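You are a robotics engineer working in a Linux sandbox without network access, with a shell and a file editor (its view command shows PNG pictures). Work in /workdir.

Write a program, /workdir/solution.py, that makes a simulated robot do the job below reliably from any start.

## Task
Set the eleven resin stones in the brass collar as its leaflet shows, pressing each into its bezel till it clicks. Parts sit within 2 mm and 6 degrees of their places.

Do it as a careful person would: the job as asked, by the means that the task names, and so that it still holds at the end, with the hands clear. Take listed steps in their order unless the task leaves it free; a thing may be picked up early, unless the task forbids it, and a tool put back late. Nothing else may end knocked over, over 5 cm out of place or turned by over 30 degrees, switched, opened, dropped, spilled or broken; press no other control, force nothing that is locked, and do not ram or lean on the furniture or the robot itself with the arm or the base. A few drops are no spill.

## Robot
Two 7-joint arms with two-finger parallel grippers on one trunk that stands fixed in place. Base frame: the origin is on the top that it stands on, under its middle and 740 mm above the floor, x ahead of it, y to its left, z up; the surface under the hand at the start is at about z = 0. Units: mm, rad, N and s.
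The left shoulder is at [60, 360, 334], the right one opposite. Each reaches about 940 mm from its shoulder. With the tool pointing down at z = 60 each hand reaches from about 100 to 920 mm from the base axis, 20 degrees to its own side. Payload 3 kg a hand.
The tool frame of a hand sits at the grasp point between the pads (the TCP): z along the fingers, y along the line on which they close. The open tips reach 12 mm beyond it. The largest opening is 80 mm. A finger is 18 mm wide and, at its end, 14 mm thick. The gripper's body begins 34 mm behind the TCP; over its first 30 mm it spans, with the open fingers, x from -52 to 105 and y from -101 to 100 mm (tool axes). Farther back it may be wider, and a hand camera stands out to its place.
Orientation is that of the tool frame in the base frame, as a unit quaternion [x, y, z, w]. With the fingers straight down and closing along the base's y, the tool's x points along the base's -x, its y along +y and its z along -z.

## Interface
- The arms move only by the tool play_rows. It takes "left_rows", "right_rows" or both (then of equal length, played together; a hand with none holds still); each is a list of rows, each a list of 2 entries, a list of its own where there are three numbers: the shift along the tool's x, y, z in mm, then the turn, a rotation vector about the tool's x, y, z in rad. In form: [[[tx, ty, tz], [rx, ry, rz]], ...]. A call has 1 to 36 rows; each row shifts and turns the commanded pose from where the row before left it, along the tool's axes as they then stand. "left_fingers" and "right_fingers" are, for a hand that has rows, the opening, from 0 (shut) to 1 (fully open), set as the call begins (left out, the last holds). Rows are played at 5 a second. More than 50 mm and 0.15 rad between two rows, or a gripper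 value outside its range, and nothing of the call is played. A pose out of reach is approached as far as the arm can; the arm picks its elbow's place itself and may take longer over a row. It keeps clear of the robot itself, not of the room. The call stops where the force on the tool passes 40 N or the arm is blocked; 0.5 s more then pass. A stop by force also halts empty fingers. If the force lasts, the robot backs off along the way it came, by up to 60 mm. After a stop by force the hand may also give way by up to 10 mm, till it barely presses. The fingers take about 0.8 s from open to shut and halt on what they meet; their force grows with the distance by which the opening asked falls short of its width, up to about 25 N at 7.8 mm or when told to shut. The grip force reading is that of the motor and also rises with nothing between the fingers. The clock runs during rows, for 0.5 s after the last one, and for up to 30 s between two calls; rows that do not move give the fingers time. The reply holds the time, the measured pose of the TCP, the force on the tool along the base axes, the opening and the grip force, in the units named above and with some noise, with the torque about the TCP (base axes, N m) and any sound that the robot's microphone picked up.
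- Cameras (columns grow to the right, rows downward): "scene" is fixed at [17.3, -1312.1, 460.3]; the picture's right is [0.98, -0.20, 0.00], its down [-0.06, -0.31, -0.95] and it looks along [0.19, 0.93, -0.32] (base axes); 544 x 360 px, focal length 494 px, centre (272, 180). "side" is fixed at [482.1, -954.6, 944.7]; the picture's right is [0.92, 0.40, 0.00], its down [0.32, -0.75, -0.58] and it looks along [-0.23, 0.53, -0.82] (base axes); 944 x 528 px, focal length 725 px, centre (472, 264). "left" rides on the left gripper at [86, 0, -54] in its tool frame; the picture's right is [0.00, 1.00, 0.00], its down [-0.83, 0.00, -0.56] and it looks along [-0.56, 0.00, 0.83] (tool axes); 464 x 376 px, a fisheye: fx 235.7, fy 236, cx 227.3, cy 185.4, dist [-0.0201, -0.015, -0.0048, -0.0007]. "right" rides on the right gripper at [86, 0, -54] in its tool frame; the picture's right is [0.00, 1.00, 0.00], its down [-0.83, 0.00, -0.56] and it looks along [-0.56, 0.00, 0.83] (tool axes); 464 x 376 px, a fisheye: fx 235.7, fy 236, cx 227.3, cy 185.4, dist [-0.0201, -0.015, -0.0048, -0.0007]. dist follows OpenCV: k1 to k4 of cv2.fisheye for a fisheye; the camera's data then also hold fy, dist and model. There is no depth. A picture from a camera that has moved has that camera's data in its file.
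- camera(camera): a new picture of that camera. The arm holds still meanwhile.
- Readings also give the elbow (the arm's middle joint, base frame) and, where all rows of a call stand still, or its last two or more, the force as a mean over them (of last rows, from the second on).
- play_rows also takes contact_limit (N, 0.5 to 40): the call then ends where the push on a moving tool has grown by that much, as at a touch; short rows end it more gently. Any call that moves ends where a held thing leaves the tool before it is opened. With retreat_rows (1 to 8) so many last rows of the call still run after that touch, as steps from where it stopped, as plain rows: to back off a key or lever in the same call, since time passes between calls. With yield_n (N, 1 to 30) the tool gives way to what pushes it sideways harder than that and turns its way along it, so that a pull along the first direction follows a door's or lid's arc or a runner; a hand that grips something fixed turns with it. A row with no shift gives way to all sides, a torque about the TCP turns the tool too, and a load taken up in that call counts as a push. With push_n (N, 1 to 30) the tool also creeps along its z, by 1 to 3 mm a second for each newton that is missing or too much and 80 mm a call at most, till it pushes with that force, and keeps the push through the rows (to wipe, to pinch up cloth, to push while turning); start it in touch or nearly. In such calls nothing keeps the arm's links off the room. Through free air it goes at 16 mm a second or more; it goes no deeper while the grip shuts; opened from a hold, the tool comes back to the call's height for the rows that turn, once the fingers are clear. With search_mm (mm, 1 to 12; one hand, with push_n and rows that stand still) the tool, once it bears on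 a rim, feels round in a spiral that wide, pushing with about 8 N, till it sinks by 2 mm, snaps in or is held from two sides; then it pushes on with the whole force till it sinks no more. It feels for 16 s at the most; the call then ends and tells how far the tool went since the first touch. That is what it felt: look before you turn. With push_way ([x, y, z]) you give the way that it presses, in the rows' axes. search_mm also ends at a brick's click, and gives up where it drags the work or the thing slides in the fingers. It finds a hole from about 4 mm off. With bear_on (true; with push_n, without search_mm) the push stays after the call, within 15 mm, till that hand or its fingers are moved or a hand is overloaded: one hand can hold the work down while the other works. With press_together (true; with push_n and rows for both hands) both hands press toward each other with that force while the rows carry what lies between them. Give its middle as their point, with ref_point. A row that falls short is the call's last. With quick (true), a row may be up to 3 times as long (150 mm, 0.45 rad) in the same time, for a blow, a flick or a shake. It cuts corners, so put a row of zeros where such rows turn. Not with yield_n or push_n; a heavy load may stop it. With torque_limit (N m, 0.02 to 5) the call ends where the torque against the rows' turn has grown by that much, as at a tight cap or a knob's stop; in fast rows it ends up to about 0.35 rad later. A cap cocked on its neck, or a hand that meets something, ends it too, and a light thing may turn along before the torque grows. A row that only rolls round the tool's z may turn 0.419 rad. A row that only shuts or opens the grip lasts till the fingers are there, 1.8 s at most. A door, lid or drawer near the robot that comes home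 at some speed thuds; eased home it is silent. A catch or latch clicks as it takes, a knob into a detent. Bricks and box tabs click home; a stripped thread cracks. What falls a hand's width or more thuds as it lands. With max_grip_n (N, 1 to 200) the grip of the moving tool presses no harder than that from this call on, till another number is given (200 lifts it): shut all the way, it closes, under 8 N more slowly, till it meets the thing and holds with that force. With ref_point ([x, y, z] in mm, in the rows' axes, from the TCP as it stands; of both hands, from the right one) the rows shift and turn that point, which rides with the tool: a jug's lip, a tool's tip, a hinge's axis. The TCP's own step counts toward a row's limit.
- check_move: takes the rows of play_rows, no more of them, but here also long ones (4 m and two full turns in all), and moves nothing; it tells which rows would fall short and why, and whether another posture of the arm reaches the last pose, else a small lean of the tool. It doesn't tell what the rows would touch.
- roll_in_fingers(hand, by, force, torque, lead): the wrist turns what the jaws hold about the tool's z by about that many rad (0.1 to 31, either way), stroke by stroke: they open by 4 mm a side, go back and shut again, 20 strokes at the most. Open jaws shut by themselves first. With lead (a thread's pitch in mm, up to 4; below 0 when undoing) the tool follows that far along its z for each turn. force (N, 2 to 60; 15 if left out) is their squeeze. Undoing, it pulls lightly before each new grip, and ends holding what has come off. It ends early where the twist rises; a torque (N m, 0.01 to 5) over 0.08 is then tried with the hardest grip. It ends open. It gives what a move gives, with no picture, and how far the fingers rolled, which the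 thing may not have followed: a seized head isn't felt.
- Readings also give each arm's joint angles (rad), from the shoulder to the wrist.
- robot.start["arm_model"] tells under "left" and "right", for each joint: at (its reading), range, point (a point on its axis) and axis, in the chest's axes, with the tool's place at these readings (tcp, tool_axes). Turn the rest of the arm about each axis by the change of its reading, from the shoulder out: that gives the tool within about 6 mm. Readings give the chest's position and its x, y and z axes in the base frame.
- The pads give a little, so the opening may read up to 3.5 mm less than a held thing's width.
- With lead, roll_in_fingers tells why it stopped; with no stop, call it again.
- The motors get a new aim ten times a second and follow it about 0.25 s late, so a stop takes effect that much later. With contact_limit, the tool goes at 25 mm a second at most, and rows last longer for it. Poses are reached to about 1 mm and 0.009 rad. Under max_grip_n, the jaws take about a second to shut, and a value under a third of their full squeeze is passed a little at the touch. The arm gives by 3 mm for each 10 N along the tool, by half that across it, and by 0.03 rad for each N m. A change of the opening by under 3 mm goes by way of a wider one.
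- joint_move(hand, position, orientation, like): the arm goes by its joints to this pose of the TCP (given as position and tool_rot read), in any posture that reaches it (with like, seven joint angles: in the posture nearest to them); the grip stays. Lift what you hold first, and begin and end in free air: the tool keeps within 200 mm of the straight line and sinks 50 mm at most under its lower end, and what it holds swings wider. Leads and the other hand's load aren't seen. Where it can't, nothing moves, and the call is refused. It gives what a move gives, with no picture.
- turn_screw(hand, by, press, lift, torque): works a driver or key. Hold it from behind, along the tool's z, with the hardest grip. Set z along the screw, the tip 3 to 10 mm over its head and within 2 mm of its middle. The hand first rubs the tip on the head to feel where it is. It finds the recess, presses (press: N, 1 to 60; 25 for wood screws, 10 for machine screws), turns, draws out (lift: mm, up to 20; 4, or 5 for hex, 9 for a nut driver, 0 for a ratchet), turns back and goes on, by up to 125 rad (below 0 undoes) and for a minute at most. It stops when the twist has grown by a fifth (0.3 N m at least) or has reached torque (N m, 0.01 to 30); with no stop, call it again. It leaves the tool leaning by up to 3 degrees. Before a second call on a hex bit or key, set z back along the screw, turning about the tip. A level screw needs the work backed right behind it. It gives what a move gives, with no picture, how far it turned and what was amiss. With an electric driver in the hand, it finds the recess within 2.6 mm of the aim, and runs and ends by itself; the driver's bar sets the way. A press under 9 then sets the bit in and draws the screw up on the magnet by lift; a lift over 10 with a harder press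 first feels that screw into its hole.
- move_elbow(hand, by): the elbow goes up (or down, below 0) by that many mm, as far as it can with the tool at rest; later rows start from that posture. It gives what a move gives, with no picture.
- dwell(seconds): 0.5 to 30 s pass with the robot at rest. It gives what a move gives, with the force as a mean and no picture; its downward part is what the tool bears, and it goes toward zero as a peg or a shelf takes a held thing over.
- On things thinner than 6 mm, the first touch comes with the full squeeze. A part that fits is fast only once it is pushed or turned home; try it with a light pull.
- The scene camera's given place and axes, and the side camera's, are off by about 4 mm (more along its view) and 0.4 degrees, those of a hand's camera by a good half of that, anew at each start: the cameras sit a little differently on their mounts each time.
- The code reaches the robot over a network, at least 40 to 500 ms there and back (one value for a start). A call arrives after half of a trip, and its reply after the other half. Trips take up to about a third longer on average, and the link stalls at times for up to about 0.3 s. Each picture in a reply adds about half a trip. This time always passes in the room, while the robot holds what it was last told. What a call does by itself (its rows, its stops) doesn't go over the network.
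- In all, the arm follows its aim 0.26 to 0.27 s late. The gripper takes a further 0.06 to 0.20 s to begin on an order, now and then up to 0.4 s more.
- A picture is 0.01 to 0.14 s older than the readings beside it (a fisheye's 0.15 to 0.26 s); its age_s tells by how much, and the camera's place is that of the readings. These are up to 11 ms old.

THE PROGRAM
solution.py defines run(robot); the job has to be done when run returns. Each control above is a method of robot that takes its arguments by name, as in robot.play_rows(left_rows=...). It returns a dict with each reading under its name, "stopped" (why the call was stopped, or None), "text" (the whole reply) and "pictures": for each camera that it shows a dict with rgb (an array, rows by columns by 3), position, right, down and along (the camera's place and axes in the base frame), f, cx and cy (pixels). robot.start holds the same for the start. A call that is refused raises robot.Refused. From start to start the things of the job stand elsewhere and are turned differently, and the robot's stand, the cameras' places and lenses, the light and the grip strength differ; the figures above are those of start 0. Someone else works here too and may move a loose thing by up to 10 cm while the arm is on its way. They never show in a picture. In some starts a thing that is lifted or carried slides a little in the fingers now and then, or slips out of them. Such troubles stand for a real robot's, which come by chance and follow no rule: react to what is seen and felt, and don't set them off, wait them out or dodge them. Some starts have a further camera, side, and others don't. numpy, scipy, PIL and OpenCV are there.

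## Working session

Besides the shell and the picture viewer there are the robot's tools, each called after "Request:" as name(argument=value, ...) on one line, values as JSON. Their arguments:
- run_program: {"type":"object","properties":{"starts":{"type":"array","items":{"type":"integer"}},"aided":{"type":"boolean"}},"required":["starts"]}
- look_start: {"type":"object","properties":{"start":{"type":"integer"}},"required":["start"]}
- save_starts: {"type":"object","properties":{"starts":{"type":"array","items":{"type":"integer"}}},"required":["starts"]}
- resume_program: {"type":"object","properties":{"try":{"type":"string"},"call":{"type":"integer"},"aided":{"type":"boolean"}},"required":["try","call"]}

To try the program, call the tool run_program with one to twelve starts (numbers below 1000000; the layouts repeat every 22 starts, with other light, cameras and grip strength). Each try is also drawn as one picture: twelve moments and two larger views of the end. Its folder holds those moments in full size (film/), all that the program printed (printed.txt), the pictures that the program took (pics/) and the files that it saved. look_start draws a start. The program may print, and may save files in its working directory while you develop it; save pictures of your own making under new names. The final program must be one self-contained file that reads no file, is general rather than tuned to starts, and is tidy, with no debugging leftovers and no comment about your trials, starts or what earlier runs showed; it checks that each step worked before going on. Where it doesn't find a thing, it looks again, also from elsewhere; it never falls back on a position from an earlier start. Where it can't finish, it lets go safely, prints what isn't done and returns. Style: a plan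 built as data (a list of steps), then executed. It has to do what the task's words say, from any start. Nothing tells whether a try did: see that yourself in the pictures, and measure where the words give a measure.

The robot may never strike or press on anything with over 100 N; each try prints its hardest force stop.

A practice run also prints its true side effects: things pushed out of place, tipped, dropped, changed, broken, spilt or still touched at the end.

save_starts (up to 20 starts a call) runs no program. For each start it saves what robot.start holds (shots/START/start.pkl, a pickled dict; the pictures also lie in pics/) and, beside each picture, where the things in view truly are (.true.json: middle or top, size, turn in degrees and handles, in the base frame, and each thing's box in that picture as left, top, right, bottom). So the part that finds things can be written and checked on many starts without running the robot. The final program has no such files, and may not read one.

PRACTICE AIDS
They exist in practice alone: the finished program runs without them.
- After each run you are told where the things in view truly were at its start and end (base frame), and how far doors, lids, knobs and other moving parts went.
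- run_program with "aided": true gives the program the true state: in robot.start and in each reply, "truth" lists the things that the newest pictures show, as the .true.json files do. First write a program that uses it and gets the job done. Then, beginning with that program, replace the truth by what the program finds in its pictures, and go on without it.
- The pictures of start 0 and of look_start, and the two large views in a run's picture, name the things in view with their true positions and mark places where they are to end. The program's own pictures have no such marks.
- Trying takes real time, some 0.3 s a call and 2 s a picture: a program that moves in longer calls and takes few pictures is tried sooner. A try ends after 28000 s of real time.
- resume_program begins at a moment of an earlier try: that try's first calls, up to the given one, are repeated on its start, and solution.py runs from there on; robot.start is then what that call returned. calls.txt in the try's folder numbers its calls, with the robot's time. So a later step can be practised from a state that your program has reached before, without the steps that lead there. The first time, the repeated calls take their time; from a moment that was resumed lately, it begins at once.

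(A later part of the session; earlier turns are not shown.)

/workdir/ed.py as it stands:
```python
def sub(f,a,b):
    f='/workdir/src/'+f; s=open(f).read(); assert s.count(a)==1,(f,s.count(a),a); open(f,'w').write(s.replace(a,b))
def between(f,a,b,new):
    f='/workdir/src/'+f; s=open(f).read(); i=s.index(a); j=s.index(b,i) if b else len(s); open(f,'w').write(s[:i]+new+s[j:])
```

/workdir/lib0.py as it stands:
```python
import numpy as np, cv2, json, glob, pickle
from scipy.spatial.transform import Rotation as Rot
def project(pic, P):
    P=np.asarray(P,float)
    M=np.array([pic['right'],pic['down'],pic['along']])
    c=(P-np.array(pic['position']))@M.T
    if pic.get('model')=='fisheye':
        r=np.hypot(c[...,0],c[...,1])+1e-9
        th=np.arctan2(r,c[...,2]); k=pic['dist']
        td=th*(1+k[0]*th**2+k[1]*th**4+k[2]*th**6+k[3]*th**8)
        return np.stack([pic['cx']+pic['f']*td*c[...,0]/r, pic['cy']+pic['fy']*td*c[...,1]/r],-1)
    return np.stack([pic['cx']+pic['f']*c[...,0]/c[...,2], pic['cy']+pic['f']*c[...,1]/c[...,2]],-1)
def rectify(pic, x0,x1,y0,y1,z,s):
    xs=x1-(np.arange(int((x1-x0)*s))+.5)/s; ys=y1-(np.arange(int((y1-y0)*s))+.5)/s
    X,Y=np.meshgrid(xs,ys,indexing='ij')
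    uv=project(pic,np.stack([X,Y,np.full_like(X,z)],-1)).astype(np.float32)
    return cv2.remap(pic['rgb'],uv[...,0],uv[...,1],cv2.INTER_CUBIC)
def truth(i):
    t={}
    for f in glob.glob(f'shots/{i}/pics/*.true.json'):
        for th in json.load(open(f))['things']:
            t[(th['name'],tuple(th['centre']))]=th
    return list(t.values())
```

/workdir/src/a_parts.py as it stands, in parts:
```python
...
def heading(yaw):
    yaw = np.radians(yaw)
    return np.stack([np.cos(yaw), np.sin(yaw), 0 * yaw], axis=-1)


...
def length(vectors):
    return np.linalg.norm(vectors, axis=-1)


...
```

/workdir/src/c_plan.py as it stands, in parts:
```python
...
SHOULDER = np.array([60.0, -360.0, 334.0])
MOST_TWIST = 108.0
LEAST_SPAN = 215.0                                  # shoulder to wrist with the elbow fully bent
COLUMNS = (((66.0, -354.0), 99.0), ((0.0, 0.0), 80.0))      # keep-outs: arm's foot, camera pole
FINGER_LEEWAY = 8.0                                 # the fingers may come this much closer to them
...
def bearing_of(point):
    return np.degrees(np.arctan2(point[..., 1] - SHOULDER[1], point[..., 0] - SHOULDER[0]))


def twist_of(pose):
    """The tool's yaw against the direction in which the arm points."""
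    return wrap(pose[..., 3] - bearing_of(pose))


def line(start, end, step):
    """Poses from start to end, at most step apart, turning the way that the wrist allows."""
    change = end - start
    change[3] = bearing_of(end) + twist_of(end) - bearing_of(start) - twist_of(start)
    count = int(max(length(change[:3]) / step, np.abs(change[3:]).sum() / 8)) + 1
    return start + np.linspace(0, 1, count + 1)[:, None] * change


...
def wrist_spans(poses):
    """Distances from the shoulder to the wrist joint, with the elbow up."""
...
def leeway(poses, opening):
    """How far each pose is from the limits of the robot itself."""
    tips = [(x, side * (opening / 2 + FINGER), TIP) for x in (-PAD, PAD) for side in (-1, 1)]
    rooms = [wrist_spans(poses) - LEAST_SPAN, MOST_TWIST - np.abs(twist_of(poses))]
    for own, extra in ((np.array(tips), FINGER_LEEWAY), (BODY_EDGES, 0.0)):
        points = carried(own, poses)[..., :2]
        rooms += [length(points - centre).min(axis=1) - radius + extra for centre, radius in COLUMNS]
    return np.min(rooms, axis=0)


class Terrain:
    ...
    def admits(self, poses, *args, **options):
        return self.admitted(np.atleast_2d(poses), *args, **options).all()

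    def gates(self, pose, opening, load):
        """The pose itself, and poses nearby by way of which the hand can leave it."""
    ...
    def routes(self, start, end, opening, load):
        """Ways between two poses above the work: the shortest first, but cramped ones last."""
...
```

```bash
cd /workdir && for d in runs/046_*; do echo $d $(grep -c ROUTE $d/log.txt) checks $(grep -c " check " $d/log.txt) maxcpu $(grep ^cpu $d/log.txt | sort -k2 -n | tail -1); grep -E "^(ROUTE|UNW|SETBACK|Trace|NOWAY)|blocked" $d/log.txt | grep -B1 -v ^ROUTE | grep -v '^--' | sed -E 's/F\[[^]]*\]//' | cut -c1-200 | head -30;  grep -oE "q3 \S+" $d/log.txt | awk '{printf "%s ",$2}'; echo; done
```

```text
runs/046_start315 44 checks 0 maxcpu cpu 0.26
ROUTE 4 leeway 7.08 end 7.08 span 222.08 at [ 168.1 -165.9   68.   140.4   35.     0. ]
  #83 rows=34 fingers=0.33 t271 [ 175.8 -152.7   73.   140.    34.7   -0.3]  g26.2 q3 0.5 Q[ 0.8 -0.   0.5  3.  -0.9  0.7 -0.3] stopped in row 34 (right hand): the arm was blocked (arm near the robot'
SETBACK stopped in row 34 (right hand): the arm was blocked (arm near the robot's body); the commanded pose is now the measured one [ 175.8 -152.7   73.   140.    34.7   -0.3] [17.2] [232.2]
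0.0 0.0 0.0 0.0 0.0 -0.4 0.5 -0.1 0.5 -0.5 -0.5 0.5 -0.1 0.5 -0.1 0.3 -0.2 0.4 -0.1 0.2 -0.2 0.2 -0.5 0.4 -0.6 -0.6 0.4 0.4 -0.6 -0.6 0.2 -0.1 0.4 -0.2 0.4 -0.3 0.4 -0.1 0.4 -0.6 -0.6 0.2 -0.6 0.4 -0.4 0.5 -0.2 0.3 -0.2 0.4 0.0 0.4 -0.1 0.3 
runs/046_start316 44 checks 0 maxcpu cpu 0.17
ROUTE 4 leeway 4.74 end 4.74 span 219.74 at [ 153.9 -166.8   68.   123.9   30.     0. ]
  #19 rows=2 fingers=0.33 t52 [ 159.1 -157.5   70.4  123.7   30.3   -0.1]  g25.5 q3 0.6 Q[ 0.7 -0.   0.6  3.  -0.6  0.6 -0.3] stopped in row 2 (right hand): the arm was blocked (arm near the robot's b
SETBACK stopped in row 2 (right hand): the arm was blocked (arm near the robot's body); the commanded pose is now the measured one [ 159.1 -157.5   70.4  123.7   30.3   -0.1] [14.5] [229.5]
ROUTE 4 leeway 8.00 end 8.00 span 223.00 at [ 177.3 -153.1   68.   142.5   30.     0. ]
  #60 rows=2 fingers=0.33 t190 [ 182.8 -142.7   71.6  142.4   30.2    0.1]  g25.5 q3 0.5 Q[ 0.7 -0.   0.5  3.  -1.   0.6 -0.4] stopped in row 1 (right hand): the arm was blocked (arm near the robot's 
SETBACK stopped in row 1 (right hand): the arm was blocked (arm near the robot's body); the commanded pose is now the measured one [ 182.8 -142.7   71.6  142.4   30.2    0.1] [17.1] [232.1]
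ROUTE 3 leeway 9.35 end 9.35 span 224.35 at [ 186.4 -149.8   68.   147.9   30.     0. ]
  #72 rows=32 fingers=0.33 t236 [ 202.3 -169.7   66.6  130.2   30.4   -0. ]  g25.5 q3 0.5 Q[ 0.6 -0.   0.5  3.  -0.9  0.6 -0.3] stopped in row 30 (right hand): the arm was blocked (arm near the robot'
SETBACK stopped in row 30 (right hand): the arm was blocked (arm near the robot's body); the commanded pose is now the measured one [ 202.3 -169.7   66.6  130.2   30.4   -0. ] [13.3] [228.3]
-0.0 -0.0 0.0 0.0 0.0 0.0 0.3 -0.3 0.6 -0.5 0.6 0.6 -0.0 0.4 -0.5 0.4 0.0 0.4 -0.4 0.4 -0.0 0.5 0.0 0.4 -0.1 0.4 -0.5 0.4 -0.4 0.4 -0.5 0.5 0.5 -0.3 0.4 -0.4 0.5 -0.1 0.5 -0.3 0.5 -0.5 -0.6 0.3 -0.6 0.3 -0.0 0.4 -0.4 0.3 -0.4 0.4 
runs/046_start317 44 checks 0 maxcpu cpu 0.25
ROUTE 3 leeway 9.33 end 9.33 span 224.33 at [ 189.6 -169.2   68.   128.1   30.     0. ]
  #18 rows=32 fingers=0.33 t48 [ 191.7 -161.9   69.4  128.1   30.3    0.1]  g25.9 q3 0.6 Q[ 0.6 -0.   0.6  3.  -0.8  0.6 -0.3] stopped in row 32 (right hand): the arm was blocked (arm near the robot's
SETBACK stopped in row 32 (right hand): the arm was blocked (arm near the robot's body); the commanded pose is now the measured one [ 191.7 -161.9   69.4  128.1   30.3    0.1] [16.5] [231.5]
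-0.1 -0.1 0.0 0.0 0.0 -0.0 0.4 -0.3 0.6 -0.3 0.6 0.1 0.5 0.0 0.5 -0.2 0.5 -0.6 -0.7 0.3 0.3 -0.7 -0.7 0.3 0.4 -0.2 0.3 -0.1 0.3 -0.6 -0.6 0.3 0.3 -0.1 0.5 -0.6 -0.6 0.3 -0.1 0.4 -0.6 0.1 -0.4 0.2 -0.0 0.4 -0.2 0.3 -0.2 0.4 -0.7 0.4 0.4 -0.0 0.3 -0.1 0.5 
```

```bash
cd /workdir && python - <<'E'
from ed import *
between('c_plan.py','    def routes(self, start','# Ways to meet a stone','''    def routes(self, start, end, opening, load):
        """Ways between two poses above the work, the shortest first."""
        firsts, lasts = self.gates(start, opening, load), self.gates(end, opening, load)
        hubs = [[]] + [[np.r_[SHOULDER[:2] + 275 * heading(b)[:2], 95, b, 30, 0]] for b in (-30, 0, 30, 60)]
        ways = [[a, *hub, b] for a in firsts for hub in hubs for b in lasts]
        for way in sorted(ways, key=lambda w: length(np.diff([start, *w, end], axis=0)[:, :3]).sum()):
            if all(self.admits(line(a, b, 8)[1:], opening, 4, load) for a, b in zip(way, way[1:])):
                yield [*way, end]


''')
E
cat > bl.py <<'E'
import glob,re
exec(''.join(open('src/'+f).read() for f in ('a_parts.py','b_vision.py','c_plan.py')))
np.set_printoptions(suppress=True,precision=0,linewidth=200)
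rows=[]
for f in sorted(glob.glob('runs/0[2-4]*/log.txt')):
    for l in open(f):
        m=re.search(r' t\d+ \[([^]]*)\].*q3 (\S+)',l)
        if m:
            p=np.array([float(x) for x in m.group(1).split()])
            if len(p)==6: rows.append((f[5:17],p,float(m.group(2)),'blocked' in l))
P=np.array([r[1] for r in rows]); S=wrist_spans(P)-215; TW=twist_of(P); B=np.array([r[3] for r in rows]); Q=np.array([r[2] for r in rows])
for k in np.flatnonzero(B): print('blocked',rows[k][0],P[k],'span %.0f twist %.0f bearing %.0f q3 %.1f'%(S[k],TW[k],bearing_of(P[k]),Q[k]))
job=np.array([r[0][:3] in('030','032','033','035','036','031','029','028') for r in rows])
print('poses in real jobs by twist (rows) and span (<0,<6,<12,<18,<24,<30)')
for lo in range(-110,110,20):
    sel=job&(TW>=lo)&(TW<lo+20); print(lo,[int((sel&(S>=a)&(S<b)).sum()) for a,b in zip((-99,0,6,12,18,24),(0,6,12,18,24,30))])
print(sorted({rows[k][0] for k in np.flatnonzero(job&(TW>45)&(S<20))}))
E
python bl.py; cat tp.py
```

```text
blocked 029_start25/ [ 210. -402.   67.   24.   57.    3.] span 64 twist 39 bearing -16 q3 -0.0
blocked 030_start51/ [ 199. -199.   68.  114.   34.   -0.] span 11 twist 65 bearing 49 q3 0.6
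blocked 044_start315 [ 200. -170.   76.  130.   35.   -0.] span 18 twist 77 bearing 53 q3 0.6
blocked 044_start315 [ 200. -155.   75.  135.   30.    0.] span 15 twist 79 bearing 56 q3 0.5
blocked 044_start315 [ 177. -173.   74.  125.   35.   -0.] span 15 twist 67 bearing 58 q3 0.5
blocked 044_start337 [ 199. -192.   73.  118.   34.    0.] span 11 twist 68 bearing 50 q3 0.5
blocked 044_start337 [ 206. -195.   72.  118.   34.    0.] span 12 twist 69 bearing 48 q3 0.5
blocked 045_start315 [ 210. -186.   69.  116.   30.   -0.] span 13 twist 67 bearing 49 q3 0.6
blocked 045_start315 [ 197. -181.   76.  124.   34.   -0.] span 11 twist 71 bearing 53 q3 0.5
blocked 046_start315 [ 176. -153.   73.  140.   35.   -0.] span 17 twist 79 bearing 61 q3 0.5
blocked 046_start316 [ 159. -158.   70.  124.   30.   -0.] span 14 twist 60 bearing 64 q3 0.6
blocked 046_start316 [ 183. -143.   72.  142.   30.    0.] span 17 twist 82 bearing 61 q3 0.5
blocked 046_start316 [ 202. -170.   67.  130.   30.   -0.] span 13 twist 77 bearing 53 q3 0.5
blocked 046_start317 [ 192. -162.   69.  128.   30.    0.] span 16 twist 72 bearing 56 q3 0.6
poses in real jobs by twist (rows) and span (<0,<6,<12,<18,<24,<30)
-110 [0, 2, 0, 3, 1, 4]
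-90 [1, 5, 14, 23, 29, 54]
-70 [0, 4, 17, 22, 37, 16]
-50 [0, 13, 49, 81, 142, 149]
-30 [0, 2, 12, 9, 46, 18]
-10 [3, 112, 244, 336, 158, 195]
10 [0, 7, 87, 26, 16, 19]
30 [0, 9, 43, 44, 32, 51]
50 [0, 1, 15, 19, 29, 70]
70 [0, 2, 29, 31, 40, 31]
90 [0, 4, 4, 1, 3, 4]
['028_start30/', '028_start34/', '029_start25/', '029_start45/', '029_start47/', '030_start49/', '030_start50/', '030_start51/', '031_start52/', '031_start53/', '031_start54/', '031_start55/', '031_start56/', '035_start68/', '035_start71/', '035_start75/', '035_start78/', '035_start83/', '035_start84/', '035_start85/', '035_start86/', '036_start157', '036_start179', '036_start63/']
import pickle,glob,time,sys,collections
from lib0 import truth
exec(open('src/a_parts.py').read()+open('src/b_vision.py').read()+open('src/c_plan.py').read())
np.set_printoptions(suppress=True,linewidth=200)
def layout(i):
    S={}
    for t in truth(i):
        if t['name'].endswith('stone'):
            cut=[c for c in CUTS if c.name in t['name']][0]
            S[tuple(t['centre'])]=Stone(cut,np.r_[t['centre'][:2],0],t['yaw']+(90 if cut.name in('teal','purple','green') else 0))
    return Collar(np.array([301,-190 if i in(3,4,18,19,20) else -390,0.]),0),list(S.values())
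def sg(g,s): p=g.pose(s); return f"a{twist_of(p):.0f}p{p[4]:.0f}"+(f"r{p[5]:.0f}" if abs(p[5])>.1 else '')
if __name__=='__main__':
  for i in ([int(a) for a in sys.argv[1:]] or range(22)):
    c,S=layout(i); out=[]; t0=time.time(); hub=np.array([330,c.origin[1],100,0,25,0.])
    for s in sorted(S,key=lambda s:CUTS.index(s.cut)):
        k=[n for n,b in enumerate(BEZELS) if b.cut is s.cut][-1]; tgt=c.seated(BEZELS[k]); txt=''; others=[q for q in S if q is not s]
        TF=Terrain(c,others+[c.seated(q) for q in BEZELS[:k]]); T=Terrain(c,others); name=f"{s.cut.name[:2]}({s.foot[0]:.0f},{s.foot[1]:.0f})"
        for hop in range(5):
            g=next(direct_grips(s,tgt,TF),None)
            if g:
                if not next(TF.routes(g.descent(s,c)[0],hub,30,g.load(s)),None): txt+=' NOROUTE-direct'
                break
            if next(viewpoints(s.foot,T),None) is None: txt+=' NOVIEW'
            g=next(rough_grips(s,T),None)
            if g:
                n=next((p for p in resting_places(s.cut,g,tgt.foot,T) if any(direct_grips(p,tgt,TF,(4,)))),None); txt+=' grip '+sg(g,s)
                if n is None: txt+=' NOSPOT'; break
                if not next(T.routes(g.descent(s,c)[0],g.descent(n,c)[0],30,g.load(s)),None): txt+=' NOROUTE'
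            else:
                g=next(drags(s,T),None)
                if g is None: txt+=' NONE'; break
                n=replace(s,foot=s.foot+g.shift); txt+=f" drag {sg(g,s)} lw{leeway(g.pose(s)[None],80)[0]:.0f} {g.shift[:2].round().astype(int)}"
                if not next(T.routes(hub,g.descent(s,c)[0],80,None),None): txt+=' NOROUTE'
            s=n; S=others+[s]
        else: txt+=' UNSOLVED'
        if txt: out.append(name+txt)
    print(i,'%.0fs'%(time.time()-t0),' | '.join(out),flush=True)
```

```bash
cd /workdir && export OMP_NUM_THREADS=1; mkdir -p /tmp/old/src && cp src/* /tmp/old/src/ && cp tp.py lib0.py /tmp/old/ && ln -sfn /workdir/shots /tmp/old/shots; (cd /tmp/old && python tp.py > /tmp/tp_old.txt 2>&1 &) ; python - <<'E'
from ed import *
sub('c_plan.py','''    rooms = [wrist_spans(poses) - LEAST_SPAN, MOST_TWIST - np.abs(twist_of(poses))]
''','''    twists = twist_of(poses)
    rooms = [wrist_spans(poses) - np.interp(twists, *LEAST_SPAN), MOST_TWIST - np.abs(twists)]
''')
sub('c_plan.py','''LEAST_SPAN = 215.0                                  # shoulder to wrist with the elbow fully bent
''','''LEAST_SPAN = ((45, 58), (215.0, 233.0))             # shoulder to wrist, by twist: the wrist bulges on one side
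''')
E
python tp.py > /tmp/tp_new.txt 2>&1; sleep 15; diff <(cut -d' ' -f1,3- /tmp/tp_old.txt) <(cut -d' ' -f1,3- /tmp/tp_new.txt)
```

```text
3,4c3,4
< 2 or(138,-252) drag a-49p38 lw8 [15  4] grip a38p44
< 3 te(411,-441) grip a63p10 | or(170,-250) grip a15p40 | pu(202,-79) grip a-37p25 | re(167,-350) drag a20p58 lw1 [48  0] | bl(195,-294) drag a48p32 lw11 [ 8 14]
---
> 2 or(138,-252) drag a-38p38 lw9 [15  4] grip a38p44
> 3 te(411,-441) grip a63p10 | or(170,-250) grip a15p40 | pu(202,-79) grip a-37p25 | re(167,-350) drag a20p58 lw1 [48  0] | bl(195,-294) drag a-40p32 lw9 [ 8 14]
6c6
< 5 or(218,-504) drag a-12p30 lw23 [-15   4] | pu(161,-197) grip a-7p30 | bl(156,-248) grip a3p44
---
> 5 or(218,-504) drag a-28p30 lw9 [-14  -8] | pu(161,-197) grip a-7p30 | bl(156,-248) grip a3p44
8,10c8,10
< 7 te(415,-643) grip a86p10 | or(135,-258) drag a-46p40 lw10 [31  8] grip a5p40 | re(254,-524) drag a86p30 lw22 [-14  -8]
< 8 or(148,-276) drag a-46p42 lw9 [23 23] grip a-30p40 | pu(364,-245) drag a-51p30 lw57 [15  4] grip a46p10 | re(214,-462) drag a51p30 lw34 [-4 15] | bl(185,-333) drag a-42p40 lw11 [ 0 48] grip a42p44
< 9 or(180,-284) drag a-45p35 lw12 [31  8] | pu(168,-203) grip a11p30 | bl(216,-326) drag a-4p45 lw16 [-102  102] grip a3p44
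---
> 7 te(415,-643) grip a86p10 | or(135,-258) drag a-42p40 lw12 [31  8] grip a5p40 | re(254,-524) drag a86p30 lw22 [-14  -8]
> 8 or(148,-276) drag a-46p42 lw9 [23 23] grip a-30p40 | pu(364,-245) drag a-51p30 lw57 [15  4] grip a46p10 | re(214,-462) drag a71p30 lw16 [-4 15] | bl(185,-333) drag a-42p40 lw11 [ 0 48] grip a42p44
> 9 or(180,-284) drag a-49p35 lw13 [31  8] | pu(168,-203) grip a11p30 | bl(216,-326) drag a-13p42 lw18 [-102  102] grip a3p44
13c13
< 12 or(177,-351) drag a-40p40r-3 lw2 [25 93] | or(216,-497) drag a9p30 lw34 [-8 14] | re(470,-174) drag a85p30 lw23 [-8 14] grip a-26p0
---
> 12 or(177,-351) drag a-40p40r-3 lw2 [25 93] | or(216,-497) drag a28p30 lw46 [-16   0] | re(470,-174) drag a85p30 lw23 [-8 14] grip a-26p0
17,20c17,20
< 16 or(283,-253) drag a-99p30 lw9 [14  8] | pu(256,-100) drag a-79p30 lw29 [  0 -32] grip a70p0
< 17 or(261,-245) drag a13p30 lw39 [15  4] | pu(264,-527) drag a-99p30 lw9 [ -8 -14] | pu(205,-134) grip a10p10 | bl(218,-279) drag a-30p35 lw38 [-4 15]
< 18 or(195,-320) drag a41p38 lw18 [ 28 -16] | pu(140,-24) grip a-67p35 | re(180,-277) grip a43p40 | gr(368,-43) grip a23p0 | gr(284,84) grip a27p10
< 19 pu(161,44) drag a-79p30 lw13 [ -4 -15] grip a-58p25 | re(107,-257) drag a-50p55r-3 lw5 [23 23] grip a1p44 | bl(182,-284) drag a-49p35 lw14 [16  0] | gr(436,0) grip a-65p20
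---
> 16 or(283,-253) drag a-99p30 lw9 [14  8] | pu(256,-100) drag a-96p30 lw12 [-12 -46] grip a70p20
> 17 or(261,-245) drag a-53p30 lw55 [15  4] | pu(264,-527) drag a-99p30 lw9 [ -8 -14] | pu(205,-134) grip a10p10 | bl(218,-279) drag a-51p30 lw28 [-4 15]
> 18 or(195,-320) drag a37p35 lw8 [ 28 -16] | pu(140,-24) grip a-67p35 | re(180,-277) grip a43p40 | gr(368,-43) grip a23p0 | gr(284,84) grip a27p10
> 19 pu(161,44) drag a-79p30 lw13 [ -4 -15] grip a-58p25 | re(107,-257) drag a-50p55r-3 lw5 [23 23] grip a1p44 | bl(182,-284) drag a-53p35 lw12 [16  0] | gr(436,0) grip a-65p20
```

```bash
cd /workdir; ls; cat build.sh; wc -l src/*.py; cat exp4.py; echo -----; cat exp5.py
```

```text
ba.py
ba2.py
ba3.pkl
ba3.py
bench.py
bl.py
build.sh
col.py
cp.py
crops.py
dv.py
ed.py
exp.py
exp2.py
exp3.py
exp4.py
exp5.py
final_v1.py
fk.py
geo.py
hb.py
he.py
hl.py
lib0.py
mkexp.sh
montage.py
ov.py
ov2.py
pb.py
pics
rake.py
rake2.py
rake3.py
rm.py
rm2.py
rm3.py
runs
shots
sm.py
solution.py
src
st.py
st2.py
start0
tp.py
tp2.py
tp3.py
tp4.py
tv.py
tw.py
ud.py
ud2.py
ud3.py
ud4.py
v
vp.py
vw.py
xcore.py
#!/bin/bash
cd /workdir
if [ "$1" = final ]; then cat src/[a-e]_*.py | grep -v '#DBG' > solution.py; else cat src/[a-e]_*.py src/z_dev.py > solution.py; fi
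python -c "import solution" && wc -l solution.py
  295 src/a_parts.py
  298 src/b_vision.py
  362 src/c_plan.py
  120 src/d_arm.py
  593 src/e_job.py
   46 src/z_dev.py
 1714 total

def run(robot):
    job = Job(robot); arm = job.arm
    job.make_room(); job.find_collar()
    rng = np.random.default_rng(int(abs(robot.start["right_wrist_force"][0]*1000+robot.start["left_position"][0]*10)))
    T = job.terrain(); n = bad = 0
    cases = list(itertools.product(open_spots(job.board), range(-80, 81, 20), (180, 90)))
    for k in rng.permutation(len(cases)):
        spot, tw, lie = cases[k]
        stone = Stone(GREEN.lying(lie), spot, bearing_of(spot) + tw - 90)
        grip = Grip(90., -32, lean=0., height=2.) if lie == 180 else Grip(90., -10, lean=0., height=3.)
        tip = Grip(90., 49, lean=0., height=3.); after = replace(stone, cut=GREEN.lying(lie - 90))
        if (lie == 180 and abs(tw) < 50) or not (grip.fits(stone, T, 2) and tip.fits(after, T, 4)): continue
        n += 1
        if n > 26: break
        try:
            if n % 5 == 0: any(job.travel(p) for p in itertools.islice(viewpoints(spot, job.terrain()), 6))
            elif n % 5 == 1: job.view(10, 170 * rng.choice([-1, 1]), 290)
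            if not job.travel(grip.descent(stone, job.board)[0], 30, grip.work(stone)): dbg("NOWAY over", spot, tw, lie); continue
            arm.go(grip.raised(stone, 20)); job.lean = 0; job.rise()
            dbg("AT", spot, tw, lie, arm.reading["right_joint angles"])
            if n % 3: bad += not job.travel(tip.descent(after, job.board)[0], then=tip.work(after))
            elif not job.unwind(): dbg("NOWAY unwind"); bad += 1
        except (Setback, robot.Refused) as e: dbg("SETBACK", e); bad += 1
    print("tried", n, "bad", bad)
-----

def run(robot):
    job = Job(robot); arm = job.arm
    job.make_room(); job.find_collar()
    n = bad = 0
    rng = np.random.default_rng(int(abs(robot.start["right_wrist_force"][0]*1000+robot.start["left_position"][0]*10)))
    T = job.terrain()
    def pick(cramped):
        while True:
            b = rng.uniform(35, 65) if cramped else rng.uniform(-60, 20); r = rng.uniform(190, 260) if cramped else rng.uniform(230, 330)
            pose = np.r_[SHOULDER[:2] + r * heading(b)[:2], 68, b + (rng.uniform(55, 90) if cramped else rng.uniform(-95, 30)), rng.choice([25, 30, 35]), 0]
            L = leeway(pose[None], 26)[0]
            if T.admits(pose, 26, 2, least_leeway=2) and (L < 18 if cramped else L > 25): return pose
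    for k in range(22):
        for pose in (pick(False), pick(True)):
            try:
                t0 = _time.process_time(); route = next(T.routes(arm.pose, pose, 26, None), None); dbg("cpu", _time.process_time() - t0)
                if route is None: continue
                P = chain([arm.pose, *route], 10); L = leeway(P, 26)
                dbg("ROUTE", len(route), "leeway", L.min(), "end", L[-1], "span", wrist_spans(P).min(), "at", P[L.argmin()])
                if not job.travel(pose, 26): dbg("NOWAY")
                n += 1
            except (Setback, robot.Refused) as e:
                dbg("SETBACK", e, arm.pose, leeway(arm.pose[None], 26), wrist_spans(arm.pose[None])); bad += 1
    print("tried", n, "bad", bad)
```

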